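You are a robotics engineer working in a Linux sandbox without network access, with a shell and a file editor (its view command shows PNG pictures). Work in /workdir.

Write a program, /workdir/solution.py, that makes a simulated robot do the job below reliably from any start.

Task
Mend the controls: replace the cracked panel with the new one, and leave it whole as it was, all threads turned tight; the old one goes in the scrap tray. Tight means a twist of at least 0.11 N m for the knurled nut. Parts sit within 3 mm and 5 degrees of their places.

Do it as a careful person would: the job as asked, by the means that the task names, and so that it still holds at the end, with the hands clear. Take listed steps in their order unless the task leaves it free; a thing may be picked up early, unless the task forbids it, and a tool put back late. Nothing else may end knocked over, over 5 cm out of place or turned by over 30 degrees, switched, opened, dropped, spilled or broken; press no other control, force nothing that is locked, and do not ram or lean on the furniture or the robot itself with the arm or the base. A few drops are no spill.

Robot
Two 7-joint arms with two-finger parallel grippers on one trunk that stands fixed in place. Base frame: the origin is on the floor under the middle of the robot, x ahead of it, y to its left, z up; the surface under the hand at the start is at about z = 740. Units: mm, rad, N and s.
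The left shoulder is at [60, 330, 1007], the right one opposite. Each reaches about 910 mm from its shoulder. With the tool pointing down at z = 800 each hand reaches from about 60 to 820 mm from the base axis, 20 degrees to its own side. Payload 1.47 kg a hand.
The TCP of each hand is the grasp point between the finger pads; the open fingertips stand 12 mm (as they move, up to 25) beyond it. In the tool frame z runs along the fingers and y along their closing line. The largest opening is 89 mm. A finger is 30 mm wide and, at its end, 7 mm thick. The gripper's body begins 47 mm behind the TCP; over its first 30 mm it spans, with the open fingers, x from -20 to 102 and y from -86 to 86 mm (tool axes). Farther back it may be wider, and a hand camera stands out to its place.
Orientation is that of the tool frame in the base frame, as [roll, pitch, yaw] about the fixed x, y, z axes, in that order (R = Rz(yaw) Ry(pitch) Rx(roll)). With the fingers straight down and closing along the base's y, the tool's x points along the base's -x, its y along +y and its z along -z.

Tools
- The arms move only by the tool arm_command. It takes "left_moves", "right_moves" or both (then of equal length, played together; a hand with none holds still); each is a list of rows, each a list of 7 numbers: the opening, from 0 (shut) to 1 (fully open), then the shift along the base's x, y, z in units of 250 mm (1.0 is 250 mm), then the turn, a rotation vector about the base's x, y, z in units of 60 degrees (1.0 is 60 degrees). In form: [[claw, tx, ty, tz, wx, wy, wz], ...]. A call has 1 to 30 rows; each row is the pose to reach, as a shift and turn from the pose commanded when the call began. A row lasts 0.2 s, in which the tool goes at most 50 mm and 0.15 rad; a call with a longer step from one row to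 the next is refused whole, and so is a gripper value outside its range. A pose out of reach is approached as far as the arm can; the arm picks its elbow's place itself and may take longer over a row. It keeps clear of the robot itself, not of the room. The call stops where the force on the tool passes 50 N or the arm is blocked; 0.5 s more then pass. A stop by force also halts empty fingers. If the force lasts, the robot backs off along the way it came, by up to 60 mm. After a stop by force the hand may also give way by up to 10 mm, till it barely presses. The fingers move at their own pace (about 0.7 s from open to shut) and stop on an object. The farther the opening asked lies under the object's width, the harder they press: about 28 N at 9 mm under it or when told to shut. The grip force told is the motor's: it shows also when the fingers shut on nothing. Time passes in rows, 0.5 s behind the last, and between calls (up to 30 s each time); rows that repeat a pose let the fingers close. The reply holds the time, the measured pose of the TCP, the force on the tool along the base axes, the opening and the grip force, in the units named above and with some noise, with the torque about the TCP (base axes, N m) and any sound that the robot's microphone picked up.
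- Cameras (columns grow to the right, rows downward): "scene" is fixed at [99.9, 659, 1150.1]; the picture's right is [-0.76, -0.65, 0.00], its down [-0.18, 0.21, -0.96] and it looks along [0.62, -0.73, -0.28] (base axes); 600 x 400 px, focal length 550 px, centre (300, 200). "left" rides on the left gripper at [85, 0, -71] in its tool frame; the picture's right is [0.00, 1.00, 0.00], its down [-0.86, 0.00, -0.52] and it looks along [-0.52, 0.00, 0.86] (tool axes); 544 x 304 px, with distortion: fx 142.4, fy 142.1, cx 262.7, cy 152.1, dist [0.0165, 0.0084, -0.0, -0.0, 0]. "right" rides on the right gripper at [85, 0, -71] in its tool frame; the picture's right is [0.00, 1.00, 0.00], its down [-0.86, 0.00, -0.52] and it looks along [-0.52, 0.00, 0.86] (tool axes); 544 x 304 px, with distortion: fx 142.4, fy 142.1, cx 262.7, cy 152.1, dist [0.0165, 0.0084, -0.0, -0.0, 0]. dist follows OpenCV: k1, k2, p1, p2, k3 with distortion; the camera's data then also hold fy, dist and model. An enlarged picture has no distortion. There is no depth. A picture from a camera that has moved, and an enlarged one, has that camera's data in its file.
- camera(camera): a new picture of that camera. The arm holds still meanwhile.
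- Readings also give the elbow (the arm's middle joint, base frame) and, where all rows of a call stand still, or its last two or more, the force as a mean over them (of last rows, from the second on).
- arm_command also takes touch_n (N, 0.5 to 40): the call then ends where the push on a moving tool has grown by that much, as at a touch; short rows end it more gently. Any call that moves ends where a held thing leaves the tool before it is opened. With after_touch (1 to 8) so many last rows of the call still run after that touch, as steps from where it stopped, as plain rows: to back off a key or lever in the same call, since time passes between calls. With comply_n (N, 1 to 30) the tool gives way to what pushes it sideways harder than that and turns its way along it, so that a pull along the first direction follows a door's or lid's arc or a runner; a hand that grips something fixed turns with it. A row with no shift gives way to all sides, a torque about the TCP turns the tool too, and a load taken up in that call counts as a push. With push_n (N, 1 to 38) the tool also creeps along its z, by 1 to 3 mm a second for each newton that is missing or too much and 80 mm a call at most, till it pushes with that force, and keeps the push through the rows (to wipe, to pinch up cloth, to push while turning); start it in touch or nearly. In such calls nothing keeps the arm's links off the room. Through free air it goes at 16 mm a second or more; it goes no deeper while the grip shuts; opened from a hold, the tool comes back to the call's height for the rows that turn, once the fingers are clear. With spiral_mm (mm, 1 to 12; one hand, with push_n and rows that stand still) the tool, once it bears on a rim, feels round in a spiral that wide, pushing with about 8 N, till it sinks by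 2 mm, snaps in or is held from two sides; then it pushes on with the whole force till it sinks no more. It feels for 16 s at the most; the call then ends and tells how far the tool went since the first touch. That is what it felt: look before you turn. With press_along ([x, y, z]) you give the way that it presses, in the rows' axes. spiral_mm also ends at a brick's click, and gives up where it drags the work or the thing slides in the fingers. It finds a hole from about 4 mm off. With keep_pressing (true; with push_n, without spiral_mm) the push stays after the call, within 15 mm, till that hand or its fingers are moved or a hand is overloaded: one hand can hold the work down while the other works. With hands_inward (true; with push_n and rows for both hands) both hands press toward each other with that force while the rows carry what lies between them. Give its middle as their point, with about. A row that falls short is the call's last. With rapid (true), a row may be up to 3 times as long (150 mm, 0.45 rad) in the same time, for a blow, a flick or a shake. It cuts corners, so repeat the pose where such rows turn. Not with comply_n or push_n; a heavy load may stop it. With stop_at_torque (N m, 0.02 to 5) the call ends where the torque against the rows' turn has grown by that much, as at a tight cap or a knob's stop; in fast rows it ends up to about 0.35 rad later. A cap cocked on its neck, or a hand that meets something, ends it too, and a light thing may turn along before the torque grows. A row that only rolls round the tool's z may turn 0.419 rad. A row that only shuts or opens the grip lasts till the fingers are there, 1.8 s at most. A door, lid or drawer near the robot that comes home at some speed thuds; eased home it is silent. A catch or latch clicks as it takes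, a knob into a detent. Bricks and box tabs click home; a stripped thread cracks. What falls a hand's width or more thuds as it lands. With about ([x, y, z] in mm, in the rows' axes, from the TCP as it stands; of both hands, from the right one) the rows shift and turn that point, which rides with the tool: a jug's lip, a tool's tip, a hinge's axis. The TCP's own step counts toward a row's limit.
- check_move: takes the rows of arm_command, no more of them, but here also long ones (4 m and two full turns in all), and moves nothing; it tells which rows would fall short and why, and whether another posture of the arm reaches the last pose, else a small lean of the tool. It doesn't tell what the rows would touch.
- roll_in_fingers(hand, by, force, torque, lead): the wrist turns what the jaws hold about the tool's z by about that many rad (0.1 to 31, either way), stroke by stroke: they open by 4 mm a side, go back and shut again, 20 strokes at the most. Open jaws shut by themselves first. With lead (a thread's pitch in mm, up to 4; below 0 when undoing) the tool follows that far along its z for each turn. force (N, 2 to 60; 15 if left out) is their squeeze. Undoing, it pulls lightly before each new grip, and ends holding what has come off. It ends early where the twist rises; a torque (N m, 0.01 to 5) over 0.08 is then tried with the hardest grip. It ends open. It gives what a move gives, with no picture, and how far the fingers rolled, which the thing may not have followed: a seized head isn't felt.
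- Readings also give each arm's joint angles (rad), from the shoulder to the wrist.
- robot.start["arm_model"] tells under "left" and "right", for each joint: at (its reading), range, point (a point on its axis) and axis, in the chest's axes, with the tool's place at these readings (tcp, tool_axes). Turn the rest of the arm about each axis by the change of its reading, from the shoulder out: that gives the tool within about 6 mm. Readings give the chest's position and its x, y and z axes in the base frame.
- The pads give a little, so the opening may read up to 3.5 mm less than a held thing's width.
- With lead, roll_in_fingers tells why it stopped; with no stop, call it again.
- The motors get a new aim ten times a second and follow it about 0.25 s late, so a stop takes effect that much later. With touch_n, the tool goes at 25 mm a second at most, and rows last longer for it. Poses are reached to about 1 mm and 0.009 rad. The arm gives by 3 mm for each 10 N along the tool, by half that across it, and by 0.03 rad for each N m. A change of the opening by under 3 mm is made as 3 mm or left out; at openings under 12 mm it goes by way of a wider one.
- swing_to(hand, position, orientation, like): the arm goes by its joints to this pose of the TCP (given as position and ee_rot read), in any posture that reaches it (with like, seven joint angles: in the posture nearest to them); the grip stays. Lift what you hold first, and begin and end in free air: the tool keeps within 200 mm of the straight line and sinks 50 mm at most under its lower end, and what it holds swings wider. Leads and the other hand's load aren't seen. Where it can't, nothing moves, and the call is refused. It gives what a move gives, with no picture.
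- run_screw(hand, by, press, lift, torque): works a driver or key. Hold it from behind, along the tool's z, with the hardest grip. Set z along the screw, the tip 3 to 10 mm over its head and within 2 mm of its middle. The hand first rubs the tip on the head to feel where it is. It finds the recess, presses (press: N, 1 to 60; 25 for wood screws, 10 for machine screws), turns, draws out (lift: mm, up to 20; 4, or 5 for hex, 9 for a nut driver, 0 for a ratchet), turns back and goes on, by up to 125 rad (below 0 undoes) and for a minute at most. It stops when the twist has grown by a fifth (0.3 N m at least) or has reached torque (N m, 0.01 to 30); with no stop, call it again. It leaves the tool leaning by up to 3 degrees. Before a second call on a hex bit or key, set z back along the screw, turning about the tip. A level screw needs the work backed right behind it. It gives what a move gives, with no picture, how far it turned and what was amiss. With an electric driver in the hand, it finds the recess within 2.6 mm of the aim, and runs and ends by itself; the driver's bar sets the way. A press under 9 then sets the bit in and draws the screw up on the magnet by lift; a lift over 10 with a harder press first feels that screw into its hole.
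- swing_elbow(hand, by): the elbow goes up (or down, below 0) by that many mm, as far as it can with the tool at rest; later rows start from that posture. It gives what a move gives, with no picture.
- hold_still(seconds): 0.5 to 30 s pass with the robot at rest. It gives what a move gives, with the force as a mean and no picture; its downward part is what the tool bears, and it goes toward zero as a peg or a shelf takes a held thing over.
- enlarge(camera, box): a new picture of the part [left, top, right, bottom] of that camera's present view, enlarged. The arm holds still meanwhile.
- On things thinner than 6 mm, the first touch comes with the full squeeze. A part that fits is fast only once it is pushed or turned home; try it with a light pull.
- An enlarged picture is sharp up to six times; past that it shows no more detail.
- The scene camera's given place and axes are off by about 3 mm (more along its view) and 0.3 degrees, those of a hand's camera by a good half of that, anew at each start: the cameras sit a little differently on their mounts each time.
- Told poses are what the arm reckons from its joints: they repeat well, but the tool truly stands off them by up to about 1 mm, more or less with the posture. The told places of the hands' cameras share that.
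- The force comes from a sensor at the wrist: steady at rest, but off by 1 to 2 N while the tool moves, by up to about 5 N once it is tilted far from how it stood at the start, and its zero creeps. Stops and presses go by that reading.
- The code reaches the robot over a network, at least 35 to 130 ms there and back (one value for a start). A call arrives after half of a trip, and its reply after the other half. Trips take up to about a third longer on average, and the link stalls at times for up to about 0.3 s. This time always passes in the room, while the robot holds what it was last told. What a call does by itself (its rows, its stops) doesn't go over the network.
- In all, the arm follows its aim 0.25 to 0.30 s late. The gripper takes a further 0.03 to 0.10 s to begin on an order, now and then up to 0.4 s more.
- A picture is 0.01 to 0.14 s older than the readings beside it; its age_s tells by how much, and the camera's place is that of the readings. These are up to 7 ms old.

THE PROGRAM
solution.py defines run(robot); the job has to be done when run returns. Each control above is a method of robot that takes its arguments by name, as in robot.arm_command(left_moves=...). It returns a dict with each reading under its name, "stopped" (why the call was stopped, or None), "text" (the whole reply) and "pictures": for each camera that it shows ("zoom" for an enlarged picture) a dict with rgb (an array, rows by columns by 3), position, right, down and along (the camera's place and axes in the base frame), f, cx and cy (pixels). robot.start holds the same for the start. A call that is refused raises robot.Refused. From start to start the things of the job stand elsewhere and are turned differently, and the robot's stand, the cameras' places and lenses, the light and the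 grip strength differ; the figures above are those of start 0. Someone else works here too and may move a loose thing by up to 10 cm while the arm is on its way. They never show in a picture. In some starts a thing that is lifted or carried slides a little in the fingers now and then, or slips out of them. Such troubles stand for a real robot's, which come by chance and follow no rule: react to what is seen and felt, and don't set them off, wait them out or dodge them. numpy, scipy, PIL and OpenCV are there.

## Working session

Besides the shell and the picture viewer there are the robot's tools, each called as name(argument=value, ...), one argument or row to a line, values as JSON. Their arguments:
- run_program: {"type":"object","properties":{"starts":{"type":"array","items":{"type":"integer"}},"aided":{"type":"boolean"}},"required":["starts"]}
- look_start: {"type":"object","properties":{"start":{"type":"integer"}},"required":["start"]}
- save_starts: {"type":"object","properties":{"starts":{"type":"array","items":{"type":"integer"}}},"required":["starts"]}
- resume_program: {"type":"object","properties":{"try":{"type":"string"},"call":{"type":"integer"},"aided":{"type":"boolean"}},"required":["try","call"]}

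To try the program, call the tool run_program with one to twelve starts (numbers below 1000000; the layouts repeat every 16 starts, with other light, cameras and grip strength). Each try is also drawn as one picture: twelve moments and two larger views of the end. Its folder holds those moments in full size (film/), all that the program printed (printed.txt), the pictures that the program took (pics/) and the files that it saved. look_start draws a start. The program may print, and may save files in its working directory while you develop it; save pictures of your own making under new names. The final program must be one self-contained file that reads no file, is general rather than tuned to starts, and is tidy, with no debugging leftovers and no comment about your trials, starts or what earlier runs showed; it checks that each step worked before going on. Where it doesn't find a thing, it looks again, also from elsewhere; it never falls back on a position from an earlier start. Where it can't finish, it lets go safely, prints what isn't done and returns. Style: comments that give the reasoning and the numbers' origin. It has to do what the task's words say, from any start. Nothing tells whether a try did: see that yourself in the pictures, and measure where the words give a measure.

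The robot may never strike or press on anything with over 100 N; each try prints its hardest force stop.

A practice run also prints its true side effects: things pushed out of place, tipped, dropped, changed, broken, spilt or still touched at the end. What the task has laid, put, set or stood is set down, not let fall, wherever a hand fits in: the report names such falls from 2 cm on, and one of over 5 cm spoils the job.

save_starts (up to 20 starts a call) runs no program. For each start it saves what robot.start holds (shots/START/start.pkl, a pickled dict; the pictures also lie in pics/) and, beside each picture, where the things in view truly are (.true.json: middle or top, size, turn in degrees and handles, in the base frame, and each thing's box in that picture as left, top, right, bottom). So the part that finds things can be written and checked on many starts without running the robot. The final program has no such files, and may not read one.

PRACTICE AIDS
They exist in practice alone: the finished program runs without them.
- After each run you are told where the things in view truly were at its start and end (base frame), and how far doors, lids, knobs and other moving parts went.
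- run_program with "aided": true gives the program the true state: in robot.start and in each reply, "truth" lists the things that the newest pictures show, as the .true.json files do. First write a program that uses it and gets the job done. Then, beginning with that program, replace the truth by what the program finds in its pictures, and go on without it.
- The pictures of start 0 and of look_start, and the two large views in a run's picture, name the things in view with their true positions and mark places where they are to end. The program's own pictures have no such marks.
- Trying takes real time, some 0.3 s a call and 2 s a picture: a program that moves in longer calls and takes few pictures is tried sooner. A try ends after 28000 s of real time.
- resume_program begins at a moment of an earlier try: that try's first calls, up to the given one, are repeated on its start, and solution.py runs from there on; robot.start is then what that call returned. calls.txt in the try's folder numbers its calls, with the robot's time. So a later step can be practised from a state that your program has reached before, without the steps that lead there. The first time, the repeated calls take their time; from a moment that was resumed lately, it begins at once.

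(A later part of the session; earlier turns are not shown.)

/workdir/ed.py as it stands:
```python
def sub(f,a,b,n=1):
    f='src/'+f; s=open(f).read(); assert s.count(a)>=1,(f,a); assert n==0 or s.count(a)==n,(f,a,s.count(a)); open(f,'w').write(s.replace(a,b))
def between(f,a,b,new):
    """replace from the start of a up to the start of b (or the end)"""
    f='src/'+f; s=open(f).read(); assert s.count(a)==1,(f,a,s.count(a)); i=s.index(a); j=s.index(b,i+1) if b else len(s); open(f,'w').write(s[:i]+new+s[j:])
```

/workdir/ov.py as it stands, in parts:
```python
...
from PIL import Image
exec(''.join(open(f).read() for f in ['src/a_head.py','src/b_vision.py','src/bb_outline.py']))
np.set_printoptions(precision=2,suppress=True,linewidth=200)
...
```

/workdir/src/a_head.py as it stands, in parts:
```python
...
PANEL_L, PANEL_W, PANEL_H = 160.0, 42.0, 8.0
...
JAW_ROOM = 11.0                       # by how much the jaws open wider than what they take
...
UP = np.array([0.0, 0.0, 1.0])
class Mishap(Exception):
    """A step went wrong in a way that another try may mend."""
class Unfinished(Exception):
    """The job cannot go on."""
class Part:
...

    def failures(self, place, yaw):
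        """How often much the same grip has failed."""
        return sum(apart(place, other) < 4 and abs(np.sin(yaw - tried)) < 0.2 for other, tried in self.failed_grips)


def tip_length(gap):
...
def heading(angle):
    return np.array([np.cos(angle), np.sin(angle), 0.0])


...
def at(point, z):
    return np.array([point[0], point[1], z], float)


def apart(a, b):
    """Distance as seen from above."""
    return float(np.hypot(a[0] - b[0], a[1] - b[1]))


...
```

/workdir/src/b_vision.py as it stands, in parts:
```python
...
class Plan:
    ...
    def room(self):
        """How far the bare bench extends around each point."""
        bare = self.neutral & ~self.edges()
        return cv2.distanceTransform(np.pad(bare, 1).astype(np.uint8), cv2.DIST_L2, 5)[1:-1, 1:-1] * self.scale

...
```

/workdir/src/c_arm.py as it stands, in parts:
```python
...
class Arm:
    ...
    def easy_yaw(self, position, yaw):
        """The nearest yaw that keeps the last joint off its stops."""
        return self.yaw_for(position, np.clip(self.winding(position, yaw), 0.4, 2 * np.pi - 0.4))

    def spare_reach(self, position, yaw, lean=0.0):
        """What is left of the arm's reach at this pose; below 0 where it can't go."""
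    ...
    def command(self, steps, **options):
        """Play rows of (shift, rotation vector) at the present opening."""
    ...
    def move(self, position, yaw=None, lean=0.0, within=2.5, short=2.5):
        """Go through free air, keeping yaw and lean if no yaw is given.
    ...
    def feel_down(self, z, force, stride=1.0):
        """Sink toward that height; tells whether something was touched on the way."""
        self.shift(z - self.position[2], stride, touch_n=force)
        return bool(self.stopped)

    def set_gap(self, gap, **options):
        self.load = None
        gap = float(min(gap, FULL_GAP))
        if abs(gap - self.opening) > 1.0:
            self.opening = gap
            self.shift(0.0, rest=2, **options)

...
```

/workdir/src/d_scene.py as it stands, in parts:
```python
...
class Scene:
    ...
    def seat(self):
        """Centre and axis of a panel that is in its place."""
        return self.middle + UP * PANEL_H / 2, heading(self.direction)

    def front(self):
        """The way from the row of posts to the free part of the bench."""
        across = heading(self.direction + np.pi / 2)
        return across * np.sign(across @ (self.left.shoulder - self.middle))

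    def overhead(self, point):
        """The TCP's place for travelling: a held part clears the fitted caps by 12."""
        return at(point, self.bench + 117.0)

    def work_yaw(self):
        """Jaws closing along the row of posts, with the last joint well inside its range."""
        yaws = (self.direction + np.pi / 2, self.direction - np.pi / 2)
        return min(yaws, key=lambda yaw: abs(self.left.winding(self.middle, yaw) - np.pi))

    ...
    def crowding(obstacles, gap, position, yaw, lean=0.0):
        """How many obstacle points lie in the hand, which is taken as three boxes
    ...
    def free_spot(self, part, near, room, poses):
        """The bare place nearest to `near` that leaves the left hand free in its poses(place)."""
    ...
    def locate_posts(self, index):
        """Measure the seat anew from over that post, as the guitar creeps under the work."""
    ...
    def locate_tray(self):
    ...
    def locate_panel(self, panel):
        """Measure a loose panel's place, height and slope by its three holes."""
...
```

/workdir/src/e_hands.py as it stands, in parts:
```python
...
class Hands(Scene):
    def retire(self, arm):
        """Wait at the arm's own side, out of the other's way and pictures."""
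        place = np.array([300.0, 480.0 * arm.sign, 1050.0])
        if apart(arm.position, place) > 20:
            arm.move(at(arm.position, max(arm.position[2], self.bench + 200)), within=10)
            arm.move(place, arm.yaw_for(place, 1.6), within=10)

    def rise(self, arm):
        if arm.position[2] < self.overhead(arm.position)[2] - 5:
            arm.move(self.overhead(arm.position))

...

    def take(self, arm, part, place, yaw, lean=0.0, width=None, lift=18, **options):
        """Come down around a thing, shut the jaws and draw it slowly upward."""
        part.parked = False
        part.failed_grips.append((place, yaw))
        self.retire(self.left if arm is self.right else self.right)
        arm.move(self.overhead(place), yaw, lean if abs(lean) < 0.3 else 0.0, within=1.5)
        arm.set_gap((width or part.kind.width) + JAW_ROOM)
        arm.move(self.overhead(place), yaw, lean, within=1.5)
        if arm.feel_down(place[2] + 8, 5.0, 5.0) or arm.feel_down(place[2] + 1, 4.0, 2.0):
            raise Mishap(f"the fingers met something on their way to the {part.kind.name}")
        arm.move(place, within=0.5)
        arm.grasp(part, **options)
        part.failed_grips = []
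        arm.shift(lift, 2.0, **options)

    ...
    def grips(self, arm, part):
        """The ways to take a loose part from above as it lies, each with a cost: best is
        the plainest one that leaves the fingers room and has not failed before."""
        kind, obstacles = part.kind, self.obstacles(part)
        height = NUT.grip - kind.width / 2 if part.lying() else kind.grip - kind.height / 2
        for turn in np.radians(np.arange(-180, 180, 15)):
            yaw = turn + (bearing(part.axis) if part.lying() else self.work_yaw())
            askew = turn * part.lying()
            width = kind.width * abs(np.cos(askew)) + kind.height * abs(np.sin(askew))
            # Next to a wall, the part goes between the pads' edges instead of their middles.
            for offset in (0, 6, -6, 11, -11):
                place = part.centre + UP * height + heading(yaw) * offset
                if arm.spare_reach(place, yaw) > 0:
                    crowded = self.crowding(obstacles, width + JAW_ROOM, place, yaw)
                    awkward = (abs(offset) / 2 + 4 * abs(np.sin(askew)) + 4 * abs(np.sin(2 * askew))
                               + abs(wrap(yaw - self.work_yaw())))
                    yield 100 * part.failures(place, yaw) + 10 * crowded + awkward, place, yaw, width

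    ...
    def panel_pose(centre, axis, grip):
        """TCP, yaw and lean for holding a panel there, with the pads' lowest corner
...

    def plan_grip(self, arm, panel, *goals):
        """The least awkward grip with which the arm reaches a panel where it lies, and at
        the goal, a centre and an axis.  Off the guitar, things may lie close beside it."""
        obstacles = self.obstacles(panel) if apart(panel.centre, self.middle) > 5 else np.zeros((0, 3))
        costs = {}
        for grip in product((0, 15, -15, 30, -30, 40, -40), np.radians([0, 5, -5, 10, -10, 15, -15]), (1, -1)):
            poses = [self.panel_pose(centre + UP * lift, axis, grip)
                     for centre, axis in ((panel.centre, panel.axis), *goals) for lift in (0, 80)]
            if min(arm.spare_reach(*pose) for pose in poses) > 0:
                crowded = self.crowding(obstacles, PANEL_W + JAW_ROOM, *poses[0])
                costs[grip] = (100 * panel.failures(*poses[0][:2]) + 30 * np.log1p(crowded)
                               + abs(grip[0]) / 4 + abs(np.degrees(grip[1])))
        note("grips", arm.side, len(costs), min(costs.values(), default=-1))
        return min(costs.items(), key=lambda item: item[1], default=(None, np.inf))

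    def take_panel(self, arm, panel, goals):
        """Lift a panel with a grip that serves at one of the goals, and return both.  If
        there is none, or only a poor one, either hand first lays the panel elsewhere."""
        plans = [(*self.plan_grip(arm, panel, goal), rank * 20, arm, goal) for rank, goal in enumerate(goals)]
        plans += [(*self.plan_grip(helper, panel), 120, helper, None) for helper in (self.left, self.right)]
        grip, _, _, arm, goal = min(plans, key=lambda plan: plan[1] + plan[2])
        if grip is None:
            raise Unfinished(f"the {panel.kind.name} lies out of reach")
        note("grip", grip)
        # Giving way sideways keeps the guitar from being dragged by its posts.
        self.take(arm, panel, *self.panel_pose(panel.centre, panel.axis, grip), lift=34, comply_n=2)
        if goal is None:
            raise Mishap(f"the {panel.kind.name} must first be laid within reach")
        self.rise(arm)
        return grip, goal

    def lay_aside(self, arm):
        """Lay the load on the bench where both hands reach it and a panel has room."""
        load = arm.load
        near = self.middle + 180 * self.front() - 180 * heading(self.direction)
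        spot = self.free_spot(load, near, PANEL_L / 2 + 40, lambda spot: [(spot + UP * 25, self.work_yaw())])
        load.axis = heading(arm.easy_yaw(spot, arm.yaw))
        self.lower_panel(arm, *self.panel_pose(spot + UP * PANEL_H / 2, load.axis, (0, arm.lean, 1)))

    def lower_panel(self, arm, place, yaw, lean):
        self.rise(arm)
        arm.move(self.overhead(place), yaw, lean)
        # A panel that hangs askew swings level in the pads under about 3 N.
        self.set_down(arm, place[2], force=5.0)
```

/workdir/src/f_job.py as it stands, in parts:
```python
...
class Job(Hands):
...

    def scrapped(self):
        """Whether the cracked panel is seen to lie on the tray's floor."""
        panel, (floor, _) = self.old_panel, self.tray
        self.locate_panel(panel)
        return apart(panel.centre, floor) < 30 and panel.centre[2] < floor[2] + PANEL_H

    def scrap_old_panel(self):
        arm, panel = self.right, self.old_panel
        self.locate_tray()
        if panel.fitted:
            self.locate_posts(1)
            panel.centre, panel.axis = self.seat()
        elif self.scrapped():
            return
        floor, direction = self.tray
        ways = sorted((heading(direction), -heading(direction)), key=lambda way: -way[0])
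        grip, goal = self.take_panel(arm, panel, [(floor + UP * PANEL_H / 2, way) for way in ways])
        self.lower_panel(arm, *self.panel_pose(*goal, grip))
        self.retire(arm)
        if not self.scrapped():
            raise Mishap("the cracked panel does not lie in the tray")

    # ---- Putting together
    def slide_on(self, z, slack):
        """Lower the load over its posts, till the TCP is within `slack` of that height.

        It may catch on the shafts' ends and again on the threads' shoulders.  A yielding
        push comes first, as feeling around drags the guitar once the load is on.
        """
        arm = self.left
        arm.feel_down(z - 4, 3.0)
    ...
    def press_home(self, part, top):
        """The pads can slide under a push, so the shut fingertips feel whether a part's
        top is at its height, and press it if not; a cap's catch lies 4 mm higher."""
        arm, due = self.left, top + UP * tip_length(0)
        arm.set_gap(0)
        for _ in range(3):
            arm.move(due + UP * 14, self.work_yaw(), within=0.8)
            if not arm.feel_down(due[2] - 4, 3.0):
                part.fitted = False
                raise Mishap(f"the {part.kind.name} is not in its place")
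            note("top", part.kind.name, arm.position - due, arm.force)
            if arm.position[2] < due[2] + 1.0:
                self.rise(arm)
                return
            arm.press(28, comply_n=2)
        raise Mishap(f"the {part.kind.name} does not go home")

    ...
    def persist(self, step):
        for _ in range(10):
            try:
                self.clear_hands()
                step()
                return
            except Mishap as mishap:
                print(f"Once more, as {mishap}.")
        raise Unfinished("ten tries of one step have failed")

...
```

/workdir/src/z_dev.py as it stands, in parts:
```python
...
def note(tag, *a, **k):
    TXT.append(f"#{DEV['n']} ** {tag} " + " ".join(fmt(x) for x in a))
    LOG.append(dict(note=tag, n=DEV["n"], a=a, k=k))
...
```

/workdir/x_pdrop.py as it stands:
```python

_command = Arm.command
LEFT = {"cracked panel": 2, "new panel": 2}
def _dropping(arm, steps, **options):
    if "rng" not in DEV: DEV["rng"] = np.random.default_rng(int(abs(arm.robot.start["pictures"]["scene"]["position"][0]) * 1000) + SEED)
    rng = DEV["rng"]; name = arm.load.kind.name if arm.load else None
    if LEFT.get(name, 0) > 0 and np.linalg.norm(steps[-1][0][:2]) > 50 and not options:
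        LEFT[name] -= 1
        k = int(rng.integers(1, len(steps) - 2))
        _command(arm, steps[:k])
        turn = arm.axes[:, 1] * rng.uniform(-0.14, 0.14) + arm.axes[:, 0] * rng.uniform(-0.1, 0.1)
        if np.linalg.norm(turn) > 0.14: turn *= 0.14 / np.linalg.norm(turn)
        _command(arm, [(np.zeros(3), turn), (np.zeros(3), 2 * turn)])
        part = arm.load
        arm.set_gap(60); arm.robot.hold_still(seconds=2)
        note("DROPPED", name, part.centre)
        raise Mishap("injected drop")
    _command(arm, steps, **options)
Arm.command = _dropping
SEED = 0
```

View /workdir/tmp/a.png

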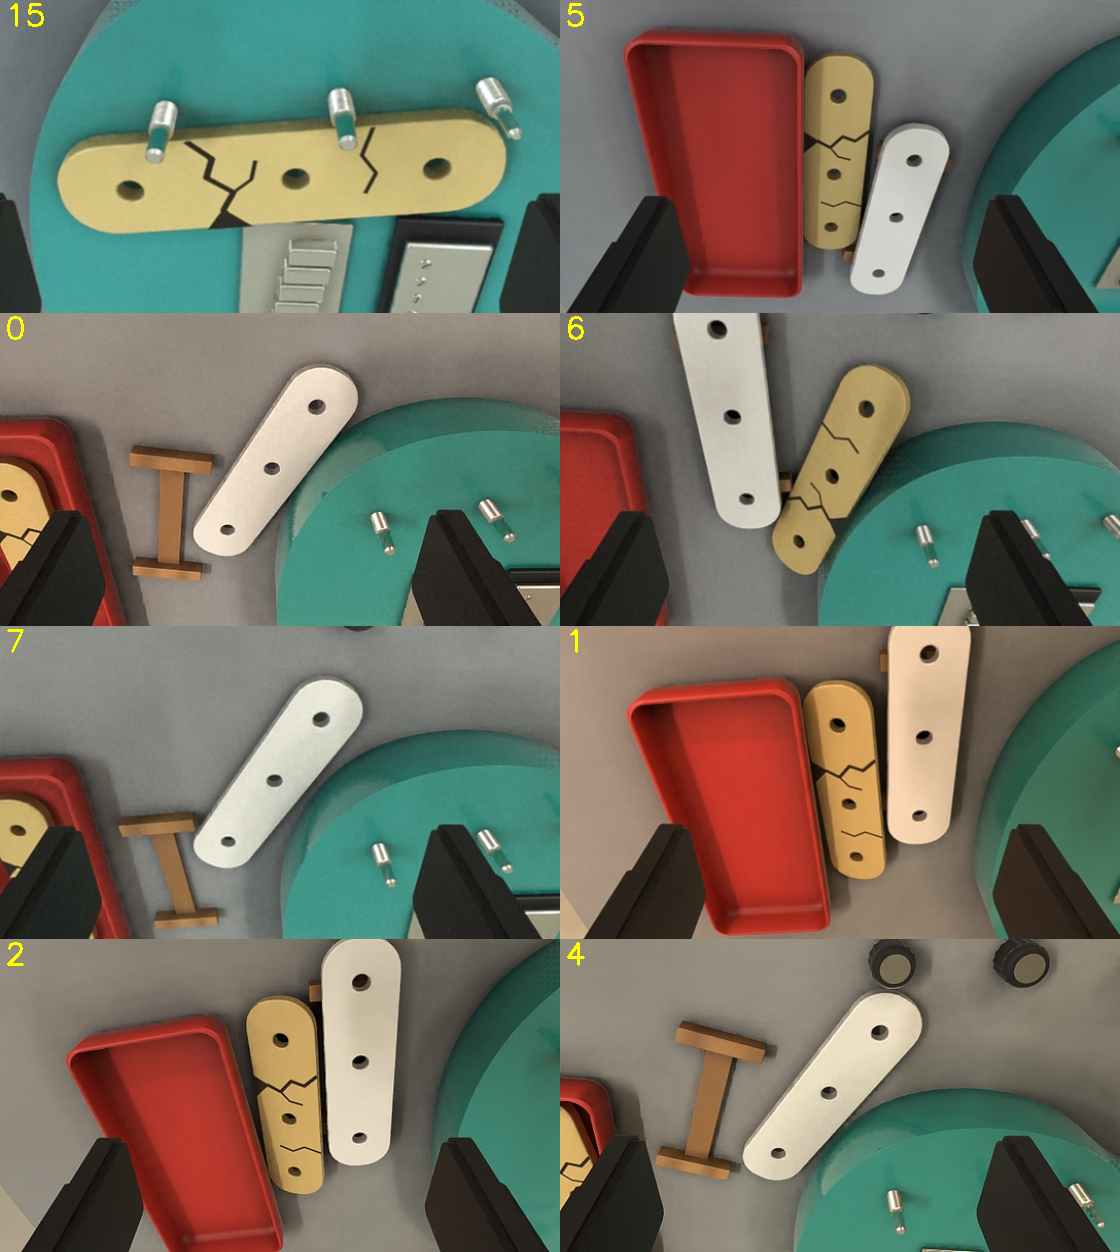

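```bash
cd /workdir && python - <<'E'
from ed import *
between('e_hands.py','    def plan_grip(self, arm, panel, *goals):','    def lower_panel(self, arm','''    def plan_grip(self, arm, panel, *goals):
        """The cost of the least awkward grip with which the arm reaches a panel where it
        lies and at the goal, a centre and an axis; and that grip."""
        obstacles = np.zeros((0, 3)) if panel.fitted else self.obstacles(panel)
        plans = [(np.inf, None)]
        for grip in product((0, 15, -15, 30, -30, 40, -40), np.radians([0, 5, -5, 10, -10, 15, -15]), (1, -1)):
            poses = [self.panel_pose(centre + UP * lift, axis, grip)
                     for centre, axis in ((panel.centre, panel.axis), *goals) for lift in (0, 80)]
            if min(arm.spare_reach(*pose) for pose in poses) > 0:
                crowded = self.crowding(obstacles, PANEL_W + JAW_ROOM, *poses[0])
                plans.append((30 * np.log1p(crowded) + abs(grip[0]) / 4 + abs(np.degrees(grip[1])), grip))
        return min(plans, key=lambda plan: plan[0])

    def take_panel(self, arm, panel, goals):
        """Lift a panel with a grip that serves at one of the goals, and return both.  If
        there is none, or only a poor one, either hand first lays the panel elsewhere."""
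        plans = [(rank * 20, *self.plan_grip(arm, panel, goal), arm, goal) for rank, goal in enumerate(goals)]
        plans += [(120, *self.plan_grip(helper, panel), helper, None) for helper in (self.left, self.right)]
        _, _, grip, arm, goal = min(plans, key=lambda plan: plan[0] + plan[1])
        if grip is None:
            raise Unfinished(f"the {panel.kind.name} lies out of reach")
        note("grip", grip, arm.side, [round(plan[0] + plan[1], 0) for plan in plans])
        pose = self.panel_pose(panel.centre, panel.axis, grip)
        if not panel.fitted and any(apart(pose[0], place) < 45 for place, _ in panel.failed_grips):
            self.draw_out(arm, panel, *pose)
            raise Mishap(f"the {panel.kind.name} first had to be slid into the open")
        # Giving way sideways keeps the guitar from being dragged by its posts.
        self.take(arm, panel, *pose, lift=34, comply_n=2)
        if goal is None:
            raise Mishap(f"the {panel.kind.name} must first be laid within reach")
        self.rise(arm)
        return grip, goal

    def draw_out(self, arm, panel, place, yaw, lean):
        """Where the fingers find no room beside a fallen panel, press them on it and slide
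        it: lengthwise toward the open bench, or to the middle of the tray that it is in."""
        way = 45 * panel.axis * np.sign(panel.axis @ (self.middle + 300 * self.front() - panel.centre))
        if apart(panel.centre, self.tray[0]) < 35:
            way = self.tray[0] - panel.centre
        panel.failed_grips = []
        self.approach(arm, place, yaw, lean, 0.0)
        if arm.feel_down(place[2] - 5, 3.0, 3.0):
            arm.command([(at(way, 0) * share, np.zeros(3)) for share in np.clip(np.arange(-3, 16) / 15, 0, 1)],
                        push_n=6, press_along=[0, 0, -1])
            note("drawn", way, arm.force, arm.stopped[:60])

    def lay_aside(self, arm):
        """Lay the load on the bench where both hands reach it and a panel has room."""
        load = arm.load
        near = self.middle + 180 * self.front() - 180 * heading(self.direction)
        spot = self.free_spot(load, near, PANEL_L / 2 + 40, lambda spot: [(spot + UP * 25, self.work_yaw())])
        load.axis = heading(arm.easy_yaw(spot, arm.yaw))
        self.lower_panel(arm, *self.panel_pose(spot + UP * PANEL_H / 2, load.axis, (0, arm.lean, 1)))

''')
between('e_hands.py','    def take(self, arm, part, place','        if arm.feel_down(place[2] + 8','''    def approach(self, arm, place, yaw, lean, gap):
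        """Come over a place, with the other hand out of the way; a steep lean comes last."""
        self.retire(self.left if arm is self.right else self.right)
        arm.move(self.overhead(place), yaw, lean if abs(lean) < 0.3 else 0.0, within=1.5)
        arm.set_gap(gap)
        arm.move(self.overhead(place), yaw, lean, within=1.5)

    def take(self, arm, part, place, yaw, lean=0.0, width=None, lift=18, **options):
        """Come down around a thing, shut the jaws and draw it slowly upward."""
        part.parked = False
        part.failed_grips.append((place, yaw))
        self.approach(arm, place, yaw, lean, (width or part.kind.width) + JAW_ROOM)
''')
sub('a_head.py','''
    def failures(self, place, yaw):
        """How often much the same grip has failed."""
        return sum(apart(place, other) < 4 and abs(np.sin(yaw - tried)) < 0.2 for other, tried in self.failed_grips)
''','')
sub('e_hands.py','''                    crowded = self.crowding(obstacles, width + JAW_ROOM, place, yaw)
                    awkward''','''                    failed = sum(apart(place, other) < 4 and abs(np.sin(yaw - tried)) < 0.2
                                 for other, tried in part.failed_grips)
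                    crowded = self.crowding(obstacles, width + JAW_ROOM, place, yaw)
                    awkward''')
sub('e_hands.py','100 * part.failures(place, yaw) + 10','100 * failed + 10')
sub('d_scene.py','''                self.locate_posts(1)
                panel.centre, panel.axis = self.seat()
''','''                self.locate_posts(1)
                panel.fitted, (panel.centre, panel.axis) = True, self.seat()
''')
between('f_job.py','    def scrapped(self):','    # ---- Putting together','''    def scrap_old_panel(self):
        """One that has slipped into the tray is taken up again and laid down properly."""
        arm, panel = self.right, self.old_panel
        self.locate_tray()
        if panel.fitted:
            self.locate_posts(1)
            panel.centre, panel.axis = self.seat()
        else:
            self.locate_panel(panel)
        floor, direction = self.tray
        ways = sorted((heading(direction), -heading(direction)), key=lambda way: -way[0])
        grip, goal = self.take_panel(arm, panel, [(floor + UP * PANEL_H / 2, way) for way in ways])
        self.lower_panel(arm, *self.panel_pose(*goal, grip))
        self.retire(arm)
        self.locate_panel(panel)
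        if apart(panel.centre, floor) > 30 or panel.centre[2] > floor[2] + PANEL_H:
            raise Mishap("the cracked panel does not lie in the tray")

''')
sub('f_job.py','for _ in range(10):\n            try','for _ in range(16):\n            try')
sub('f_job.py','"ten tries of one step have failed"','"one step has failed again and again"')
E
grep -n "fitted" src/*.py | cut -c1-150
```

```text
src/a_head.py:76:    def __init__(self, kind, post=None, fitted=True):
src/a_head.py:78:        self.fitted = fitted      # it is in its place on the guitar
src/bb_outline.py:148:    """All three posts are fitted as one, so that no glint can draw one of them off."""
src/c_arm.py:152:        self.load, part.fitted = part, False
src/d_scene.py:12:        self.old_panel, self.new_panel = Part(OLD_PANEL), Part(NEW_PANEL, fitted=False)
src/d_scene.py:29:        """The TCP's place for travelling: a held part clears the fitted caps by 12."""
src/d_scene.py:40:        return [self.post(other.post, 11 if other.kind is NUT else 25) if other.fitted else other.centre
src/d_scene.py:169:        cap_on, nut_on = ([part.fitted for part in parts] for parts in (self.caps, self.nuts))
src/d_scene.py:189:            nut.fitted, nut.centre = False, seat
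src/d_scene.py:222:                panel.fitted, (panel.centre, panel.axis) = True, self.seat()
src/e_hands.py:181:        obstacles = np.zeros((0, 3)) if panel.fitted else self.obstacles(panel)
src/e_hands.py:201:        if not panel.fitted and any(apart(pose[0], place) < 45 for place, _ in panel.failed_grips):
src/f_job.py:28:        if part.fitted and part.kind is NUT:
src/f_job.py:30:        elif part.fitted:
src/f_job.py:76:        if panel.fitted:
src/f_job.py:115:                part.fitted = False
src/f_job.py:146:        panel.fitted, (panel.centre, panel.axis) = True, self.seat()
src/f_job.py:150:        if not self.new_panel.fitted:
src/f_job.py:173:        part.fitted = True
src/f_job.py:176:        if nut.fitted:
src/f_job.py:200:        if cap.fitted:
```

```bash
cd /workdir && python - <<'E'
from ed import *
sub('e_hands.py','(self.middle + 300 * self.front() - panel.centre))','(self.staging() - panel.centre))')
sub('e_hands.py','''        near = self.middle + 180 * self.front() - 180 * heading(self.direction)
        spot = self.free_spot(load, near, PANEL_L / 2 + 40, lambda spot: [(spot + UP * 25, self.work_yaw())])
''','''        spot = self.free_spot(load, self.staging(), PANEL_L / 2 + 40, lambda spot: [(spot + UP * 25, self.work_yaw())])
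''')
sub('d_scene.py','''    def overhead(self, point):''','''    def staging(self):
        """The open bench between the guitar and the right arm."""
        return self.middle + 180 * self.front() - 180 * heading(self.direction)

    def overhead(self, point):''')
sub('f_job.py','''            arm.move(due + UP * 14, self.work_yaw(), within=0.8)
            if not arm.feel_down(due[2] - 4, 3.0):
''','''            arm.move(self.overhead(due), self.work_yaw(), within=0.8)
            if not arm.feel_down(due[2] - 4, 3.0) or arm.position[2] > due[2] + 12:
''')
E
cat >> src/z_dev.py <<'E'
E
python build.py dev stop=9 extra=x_pdrop.py && python chk.py; python lg.py 022_start3 n | grep "holes in hand\| on \|worked\|top " | cut -c1-200;  python lg.py 022_start4 n | grep "holes in hand\| on \|worked\|top " | cut -c1-200; python lg.py 022_start9 n | grep "holes in hand\| on \|worked\|top " | cut -c1-200
```

```text
1539 lines
undefined []
unused top ['time', 'run']
unknown attrs []
long lines [816, 848, 855, 903, 929, 931, 1274, 1455, 1459, 1461, 1462, 1498, 1524]
#208 ** SAY Once more, as the fingers met something on their way to the cracked panel.
#282 ==== 8 put on the new panel
#353 ** holes in hand [-0.2 -1.52 -1.84] -3.89 0.705
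#356 ** on new panel 1.88 stopped in row 27 (l
#361 ** top new panel [0.75 -0.31 -0.04] [-0.5 -1.2 1.6]
#223 ==== 8 put on the new panel
#301 ** holes in hand [0.34 1.09 -1.79] 1.59 0.641
#309 ** on new panel -0.785 stopped in row 29 (l
#314 ** top new panel [-0 -0.06 -0.58] [0.5 -0.6 1.4]
#235 ==== 8 put on the new panel
#305 ** holes in hand [-0.18 0.9 -0.37] 12.86 0.575
#308 ** on new panel 26.04 stopped in row 7 (le
#309 ** worked {comply_n: 1} 2.44 [-1.2 0.6] [-0.1 -0.2 0.7]
#314 ** top new panel [0.45 -0.1 -0.18] [0.2 0.2 0.3]
```

run_program(
  starts=[15,5,0,6,7,1,2,4],
  aided=true,
)

```text
start 15: the program ran to its end; ended at 1663 s after 491 calls; force stops 0; side effects: none; picture: runs/023_start15/film.png
truly, at the start (base frame, mm): new panel middle [524.0, -140.0, 754.0], turned 5.0 degrees; knurled nut middle [521.0, 101.0, 791.0], turned -90.0 degrees; switch tip middle [521.0, 101.0, 806.0], turned -90.0 degrees; knurled nut middle [528.0, 51.0, 791.0], turned -90.0 degrees; black knob middle [528.0, 51.0, 805.0], turned -90.0 degrees; knurled nut middle [537.0, -8.0, 791.0], turned -90.0 degrees; black knob middle [537.0, -8.0, 805.0], turned -90.0 degrees; cracked panel middle [529.0, 45.0, 784.0], turned -82.0 degrees; scrap tray top [593.0, -235.0, 744.0], turned -90.0 degrees; panel rest middle [524.0, -140.0, 745.0], turned 5.0 degrees; guitar body middle [622.0, 132.0, 774.0], turned -90.0 degrees; scrap tray middle [593.0, -235.0, 752.0], turned -90.0 degrees; gold pole piece middle [519.0, 452.0, 759.0], turned -90.0 degrees; gold pole piece middle [555.0, 452.0, 759.0], turned -90.0 degrees; gold pole piece middle [591.0, 452.0, 759.0], turned -90.0 degrees; silver pole piece middle [519.0, 488.0, 759.0], turned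 -90.0 degrees
truly, at the end (base frame, mm): new panel middle [530.0, 30.0, 812.0], turned -74.0 degrees; knurled nut middle [431.0, 133.0, 743.0], turned -104.0 degrees; switch tip middle [377.0, 98.0, 750.0], turned -91.0 degrees; knurled nut middle [326.0, 53.0, 743.0], turned -104.0 degrees; black knob middle [396.0, 38.0, 749.0], turned -90.0 degrees; knurled nut middle [341.0, -8.0, 743.0], turned -104.0 degrees; black knob middle [401.0, -28.0, 749.0], turned -91.0 degrees; cracked panel middle [596.0, -235.0, 748.0], turned -180.0 degrees; scrap tray top [593.0, -235.0, 744.0], turned -90.0 degrees; guitar body middle [622.0, 132.0, 774.0], turned -90.0 degrees; panel rest middle [524.0, -140.0, 745.0], turned 5.0 degrees; scrap tray middle [593.0, -235.0, 752.0], turned -90.0 degrees; control panel leaflet middle [881.0, -54.0, 873.0], turned -91.0 degrees; gold pole piece middle [555.0, 452.0, 759.0], turned -90.0 degrees; gold pole piece middle [519.0, 452.0, 759.0], turned -90.0 degrees; pole holder middle [573.0, 470.0, 747.0], turned 0.0 degrees
DEV FAIL 8 489 Unfinished('one step has failed again and again')

start 5: the program ran to its end; ended at 1508 s after 467 calls; force stops 0; side effects: none; picture: runs/023_start5/film.png
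truly, at the start (base frame, mm): new panel middle [720.0, -21.0, 754.0], turned -11.0 degrees; knurled nut middle [621.0, 201.0, 791.0], turned -90.0 degrees; switch tip middle [621.0, 201.0, 806.0], turned -90.0 degrees; knurled nut middle [628.0, 151.0, 791.0], turned -90.0 degrees; black knob middle [628.0, 151.0, 805.0], turned -90.0 degrees; knurled nut middle [636.0, 92.0, 791.0], turned -90.0 degrees; black knob middle [636.0, 92.0, 805.0], turned -90.0 degrees; cracked panel middle [629.0, 145.0, 784.0], turned -82.0 degrees; scrap tray top [693.0, -135.0, 744.0], turned -90.0 degrees; scrap tray middle [693.0, -135.0, 752.0], turned -90.0 degrees; guitar body middle [722.0, 232.0, 774.0], turned -90.0 degrees
truly, at the end (base frame, mm): new panel middle [627.0, 149.0, 784.0], turned -83.0 degrees; knurled nut middle [432.0, 174.0, 743.0], turned -105.0 degrees; switch tip middle [487.0, 204.0, 750.0], turned -91.0 degrees; knurled nut middle [435.0, 109.0, 743.0], turned -105.0 degrees; black knob middle [492.0, 139.0, 749.0], turned -90.0 degrees; knurled nut middle [531.0, 19.0, 743.0], turned -104.0 degrees; black knob middle [500.0, 74.0, 749.0], turned -90.0 degrees; cracked panel middle [692.0, -133.0, 748.0], turned -180.0 degrees; scrap tray top [693.0, -135.0, 744.0], turned -90.0 degrees; guitar body middle [721.0, 234.0, 774.0], turned -91.0 degrees; panel rest middle [700.0, -53.0, 745.0], turned 6.0 degrees; scrap tray middle [693.0, -135.0, 752.0], turned -90.0 degrees; control panel leaflet middle [977.0, 156.0, 873.0], turned -90.0 degrees
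DEV done 9 467 10 mishaps

start 0: the program ran to its end; ended at 1493 s after 456 calls; force stops 0; side effects: none; picture: runs/023_start0/film.png
truly, at the start (base frame, mm): new panel middle [618.0, -87.0, 754.0], turned -9.0 degrees; knurled nut middle [571.0, 151.0, 791.0], turned -90.0 degrees; switch tip middle [571.0, 151.0, 806.0], turned -90.0 degrees; knurled nut middle [578.0, 101.0, 791.0], turned -90.0 degrees; black knob middle [578.0, 101.0, 805.0], turned -90.0 degrees; knurled nut middle [586.0, 42.0, 791.0], turned -90.0 degrees; black knob middle [586.0, 42.0, 805.0], turned -90.0 degrees; cracked panel middle [579.0, 95.0, 784.0], turned -82.0 degrees; scrap tray top [643.0, -185.0, 744.0], turned -90.0 degrees; panel rest middle [618.0, -87.0, 745.0], turned -9.0 degrees; scrap tray middle [643.0, -185.0, 752.0], turned -90.0 degrees; guitar body middle [672.0, 182.0, 774.0], turned -90.0 degrees
truly, at the end (base frame, mm): new panel middle [580.0, 95.0, 784.0], turned -82.0 degrees; knurled nut middle [384.0, 117.0, 743.0], turned -106.0 degrees; switch tip middle [437.0, 153.0, 750.0], turned -90.0 degrees; knurled nut middle [394.0, 49.0, 743.0], turned -104.0 degrees; black knob middle [444.0, 89.0, 749.0], turned -105.0 degrees; knurled nut middle [434.0, -36.0, 743.0], turned -105.0 degrees; black knob middle [453.0, 24.0, 749.0], turned -90.0 degrees; cracked panel middle [644.0, -185.0, 748.0], turned -180.0 degrees; scrap tray top [643.0, -185.0, 744.0], turned -90.0 degrees; guitar body middle [672.0, 182.0, 774.0], turned -90.0 degrees; panel rest middle [620.0, -96.0, 745.0], turned 1.0 degrees; scrap tray middle [643.0, -185.0, 752.0], turned -90.0 degrees; control panel leaflet middle [944.0, 106.0, 873.0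], turned -92.0 degrees; gold pole piece middle [569.0, 502.0, 759.0], turned -90.0 degrees; gold pole piece middle [605.0, 502.0, 759.0], turned -90.0 degrees; gold pole piece middle [641.0, 502.0, 759.0], turned -90.0 degrees
DEV done 9 456 10 mishaps

start 6: the program ran to its end; ended at 1418 s after 433 calls; force stops 0; side effects: none; picture: runs/023_start6/film.png
truly, at the start (base frame, mm): new panel middle [487.0, 31.0, 754.0], turned 12.0 degrees; knurled nut middle [521.0, 250.0, 791.0], turned -90.0 degrees; switch tip middle [521.0, 250.0, 806.0], turned -90.0 degrees; knurled nut middle [528.0, 201.0, 791.0], turned -90.0 degrees; black knob middle [528.0, 201.0, 805.0], turned -90.0 degrees; knurled nut middle [537.0, 142.0, 791.0], turned -90.0 degrees; black knob middle [537.0, 142.0, 805.0], turned -90.0 degrees; cracked panel middle [529.0, 195.0, 784.0], turned -82.0 degrees; scrap tray top [593.0, -85.0, 744.0], turned -90.0 degrees; panel rest middle [487.0, 31.0, 745.0], turned 12.0 degrees; guitar body middle [622.0, 281.0, 774.0], turned -90.0 degrees; scrap tray middle [593.0, -85.0, 752.0], turned -90.0 degrees
truly, at the end (base frame, mm): new panel middle [529.0, 194.0, 784.0], turned -81.0 degrees; knurled nut middle [429.0, 282.0, 743.0], turned -104.0 degrees; switch tip middle [374.0, 248.0, 750.0], turned -90.0 degrees; knurled nut middle [339.0, 157.0, 743.0], turned -104.0 degrees; black knob middle [395.0, 188.0, 749.0], turned -90.0 degrees; knurled nut middle [360.0, 77.0, 743.0], turned -104.0 degrees; black knob middle [393.0, 121.0, 749.0], turned -92.0 degrees; cracked panel middle [610.0, -86.0, 748.0], turned -180.0 degrees; scrap tray top [593.0, -85.0, 744.0], turned -90.0 degrees; guitar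 body middle [622.0, 280.0, 774.0], turned -90.0 degrees; panel rest middle [485.0, 22.0, 745.0], turned 4.0 degrees; scrap tray middle [593.0, -85.0, 752.0], turned -90.0 degrees; control panel leaflet middle [890.0, 205.0, 873.0], turned -87.0 degrees; gold pole piece middle [519.0, 602.0, 759.0], turned -90.0 degrees; gold pole piece middle [555.0, 602.0, 759.0], turned -90.0 degrees
DEV done 9 433 8 mishaps

start 7: the program ran to its end; ended at 1687 s after 557 calls; force stops 0; side effects: cp body is still touched; picture: runs/023_start7/film.png
truly, at the start (base frame, mm): new panel middle [644.0, -91.0, 754.0], turned 2.0 degrees; knurled nut middle [571.0, 151.0, 791.0], turned -90.0 degrees; switch tip middle [571.0, 151.0, 806.0], turned -90.0 degrees; black knob middle [578.0, 101.0, 805.0], turned -90.0 degrees; knurled nut middle [586.0, 42.0, 791.0], turned -90.0 degrees; black knob middle [586.0, 42.0, 805.0], turned -90.0 degrees; cracked panel middle [579.0, 95.0, 784.0], turned -82.0 degrees; scrap tray top [643.0, -185.0, 744.0], turned -90.0 degrees; scrap tray middle [643.0, -185.0, 752.0], turned -90.0 degrees; panel rest middle [644.0, -91.0, 745.0], turned 2.0 degrees; guitar body middle [672.0, 182.0, 774.0], turned -90.0 degrees; gold pole piece middle [569.0, 502.0, 759.0], turned -90.0 degrees
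truly, at the end (base frame, mm): new panel middle [509.0, 60.0, 744.0], turned -69.0 degrees; knurled nut middle [373.0, 114.0, 743.0], turned -104.0 degrees; switch tip middle [429.0, 150.0, 750.0], turned -90.0 degrees; knurled nut middle [394.0, 50.0, 743.0], turned -104.0 degrees; black knob middle [443.0, 89.0, 749.0], turned -92.0 degrees; knurled nut middle [434.0, -36.0, 743.0], turned -104.0 degrees; black knob middle [448.0, 19.0, 749.0], turned -89.0 degrees; cracked panel middle [645.0, -199.0, 748.0], turned -180.0 degrees; guitar body middle [672.0, 180.0, 774.0], turned -90.0 degrees; panel rest middle [643.0, -111.0, 745.0], turned 1.0 degrees; scrap tray middle [643.0, -185.0, 752.0], turned -90.0 degrees; control panel leaflet middle [930.0, 121.0, 873.0], turned -91.0 degrees; pole holder middle [623.0, 520.0, 747.0], turned 0.0 degrees
DEV FAIL 8 555 Unfinished('one step has failed again and again')

start 1: the program ran to its end; ended at 1390 s after 416 calls; force stops 0; side effects: none; picture: runs/023_start1/film.png
truly, at the start (base frame, mm): new panel middle [590.0, -62.0, 754.0], turned -1.0 degrees; knurled nut middle [571.0, 150.0, 791.0], turned -90.0 degrees; switch tip middle [571.0, 150.0, 806.0], turned -90.0 degrees; knurled nut middle [578.0, 101.0, 791.0], turned -90.0 degrees; black knob middle [578.0, 101.0, 805.0], turned -90.0 degrees; knurled nut middle [587.0, 42.0, 791.0], turned -90.0 degrees; black knob middle [587.0, 42.0, 805.0], turned -90.0 degrees; cracked panel middle [579.0, 95.0, 784.0], turned -82.0 degrees; scrap tray top [643.0, -185.0, 744.0], turned -90.0 degrees; panel rest middle [590.0, -62.0, 745.0], turned -1.0 degrees; guitar body middle [672.0, 181.0, 774.0], turned -90.0 degrees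; scrap tray middle [643.0, -185.0, 752.0], turned -90.0 degrees
truly, at the end (base frame, mm): new panel middle [579.0, 93.0, 784.0], turned -81.0 degrees; knurled nut middle [367.0, 126.0, 743.0], turned -104.0 degrees; switch tip middle [427.0, 146.0, 750.0], turned -90.0 degrees; knurled nut middle [387.0, 66.0, 743.0], turned -104.0 degrees; black knob middle [447.0, 86.0, 749.0], turned -90.0 degrees; knurled nut middle [432.0, -39.0, 743.0], turned -104.0 degrees; black knob middle [452.0, 21.0, 749.0], turned -90.0 degrees; cracked panel middle [648.0, -188.0, 748.0], turned -179.0 degrees; scrap tray top [644.0, -188.0, 744.0], turned -89.0 degrees; guitar body middle [672.0, 179.0, 774.0], turned -90.0 degrees; panel rest middle [590.0, -62.0, 745.0], turned -1.0 degrees; scrap tray middle [644.0, -188.0, 752.0], turned -89.0 degrees; control panel leaflet middle [941.0, 73.0, 873.0], turned -93.0 degrees; gold pole piece middle [569.0, 502.0, 759.0], turned -90.0 degrees; gold pole piece middle [605.0, 502.0, 759.0], turned -90.0 degrees; gold pole piece middle [641.0, 502.0, 759.0], turned -90.0 degrees
DEV done 9 416 8 mishaps

start 2: the program ran to its end; ended at 1723 s after 617 calls; force stops 0; side effects: cp panel is still touched; picture: runs/023_start2/film.png
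truly, at the start (base frame, mm): new panel middle [542.0, -113.0, 754.0], turned -4.0 degrees; knurled nut middle [521.0, 101.0, 791.0], turned -90.0 degrees; switch tip middle [521.0, 101.0, 806.0], turned -90.0 degrees; knurled nut middle [528.0, 51.0, 791.0], turned -90.0 degrees; black knob middle [528.0, 51.0, 805.0], turned -90.0 degrees; knurled nut middle [537.0, -8.0, 791.0], turned -90.0 degrees; black knob middle [537.0, -8.0, 805.0], turned -90.0 degrees; cracked panel middle [529.0, 45.0, 784.0], turned -82.0 degrees; scrap tray top [593.0, -235.0, 744.0], turned -90.0 degrees; panel rest middle [542.0, -113.0, 745.0], turned -4.0 degrees; scrap tray middle [593.0, -235.0, 752.0], turned -90.0 degrees; guitar body middle [622.0, 132.0, 774.0], turned -90.0 degrees
truly, at the end (base frame, mm): new panel middle [346.0, -177.0, 761.0], turned -82.0 degrees; knurled nut middle [327.0, 128.0, 743.0], turned -105.0 degrees; switch tip middle [387.0, 103.0, 750.0], turned -91.0 degrees; knurled nut middle [332.0, 62.0, 743.0], turned -104.0 degrees; black knob middle [392.0, 37.0, 749.0], turned -90.0 degrees; knurled nut middle [343.0, -3.0, 743.0], turned -105.0 degrees; black knob middle [402.0, -28.0, 749.0], turned -90.0 degrees; cracked panel middle [595.0, -233.0, 748.0], turned -180.0 degrees; panel rest middle [542.0, -113.0, 745.0], turned -4.0 degrees; scrap tray middle [594.0, -234.0, 752.0], turned -90.0 degrees; guitar body middle [629.0, 147.0, 774.0], turned -91.0 degrees
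DEV FAIL 8 615 Unfinished('one step has failed again and again')

start 4: the program ran to its end; ended at 1407 s after 413 calls; force stops 0; side effects: none; picture: runs/023_start4/film.png
truly, at the start (base frame, mm): new panel middle [604.0, -27.0, 754.0], turned -13.0 degrees; knurled nut middle [621.0, 200.0, 791.0], turned -90.0 degrees; switch tip middle [621.0, 200.0, 806.0], turned -90.0 degrees; knurled nut middle [628.0, 151.0, 791.0], turned -90.0 degrees; black knob middle [628.0, 151.0, 805.0], turned -90.0 degrees; knurled nut middle [637.0, 92.0, 791.0], turned -90.0 degrees; black knob middle [637.0, 92.0, 805.0], turned -90.0 degrees; cracked panel middle [629.0, 145.0, 784.0], turned -82.0 degrees; scrap tray top [693.0, -135.0, 744.0], turned -90.0 degrees; panel rest middle [604.0, -27.0, 745.0], turned -13.0 degrees; scrap tray middle [693.0, -135.0, 752.0], turned -90.0 degrees
truly, at the end (base frame, mm): new panel middle [629.0, 146.0, 784.0], turned -82.0 degrees; knurled nut middle [520.0, 244.0, 743.0], turned -105.0 degrees; switch tip middle [475.0, 199.0, 750.0], turned -90.0 degrees; knurled nut middle [440.0, 108.0, 743.0], turned -104.0 degrees; black knob middle [496.0, 139.0, 749.0], turned -90.0 degrees; knurled nut middle [456.0, 28.0, 743.0], turned -104.0 degrees; black knob middle [490.0, 62.0, 749.0], turned -100.0 degrees; cracked panel middle [694.0, -134.0, 748.0], turned -180.0 degrees; scrap tray top [694.0, -134.0, 744.0], turned -89.0 degrees; guitar body middle [722.0, 232.0, 774.0], turned -90.0 degrees; panel rest middle [604.0, -27.0, 745.0], turned -13.0 degrees; scrap tray middle [694.0, -134.0, 752.0], turned -89.0 degrees; control panel leaflet middle [995.0, 134.0, 873.0], turned -92.0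 degrees; gold pole piece middle [619.0, 552.0, 759.0], turned -90.0 degrees; gold pole piece middle [655.0, 552.0, 759.0], turned -90.0 degrees; gold pole piece middle [691.0, 552.0, 759.0], turned -90.0 degrees
DEV done 9 413 8 mishaps
```

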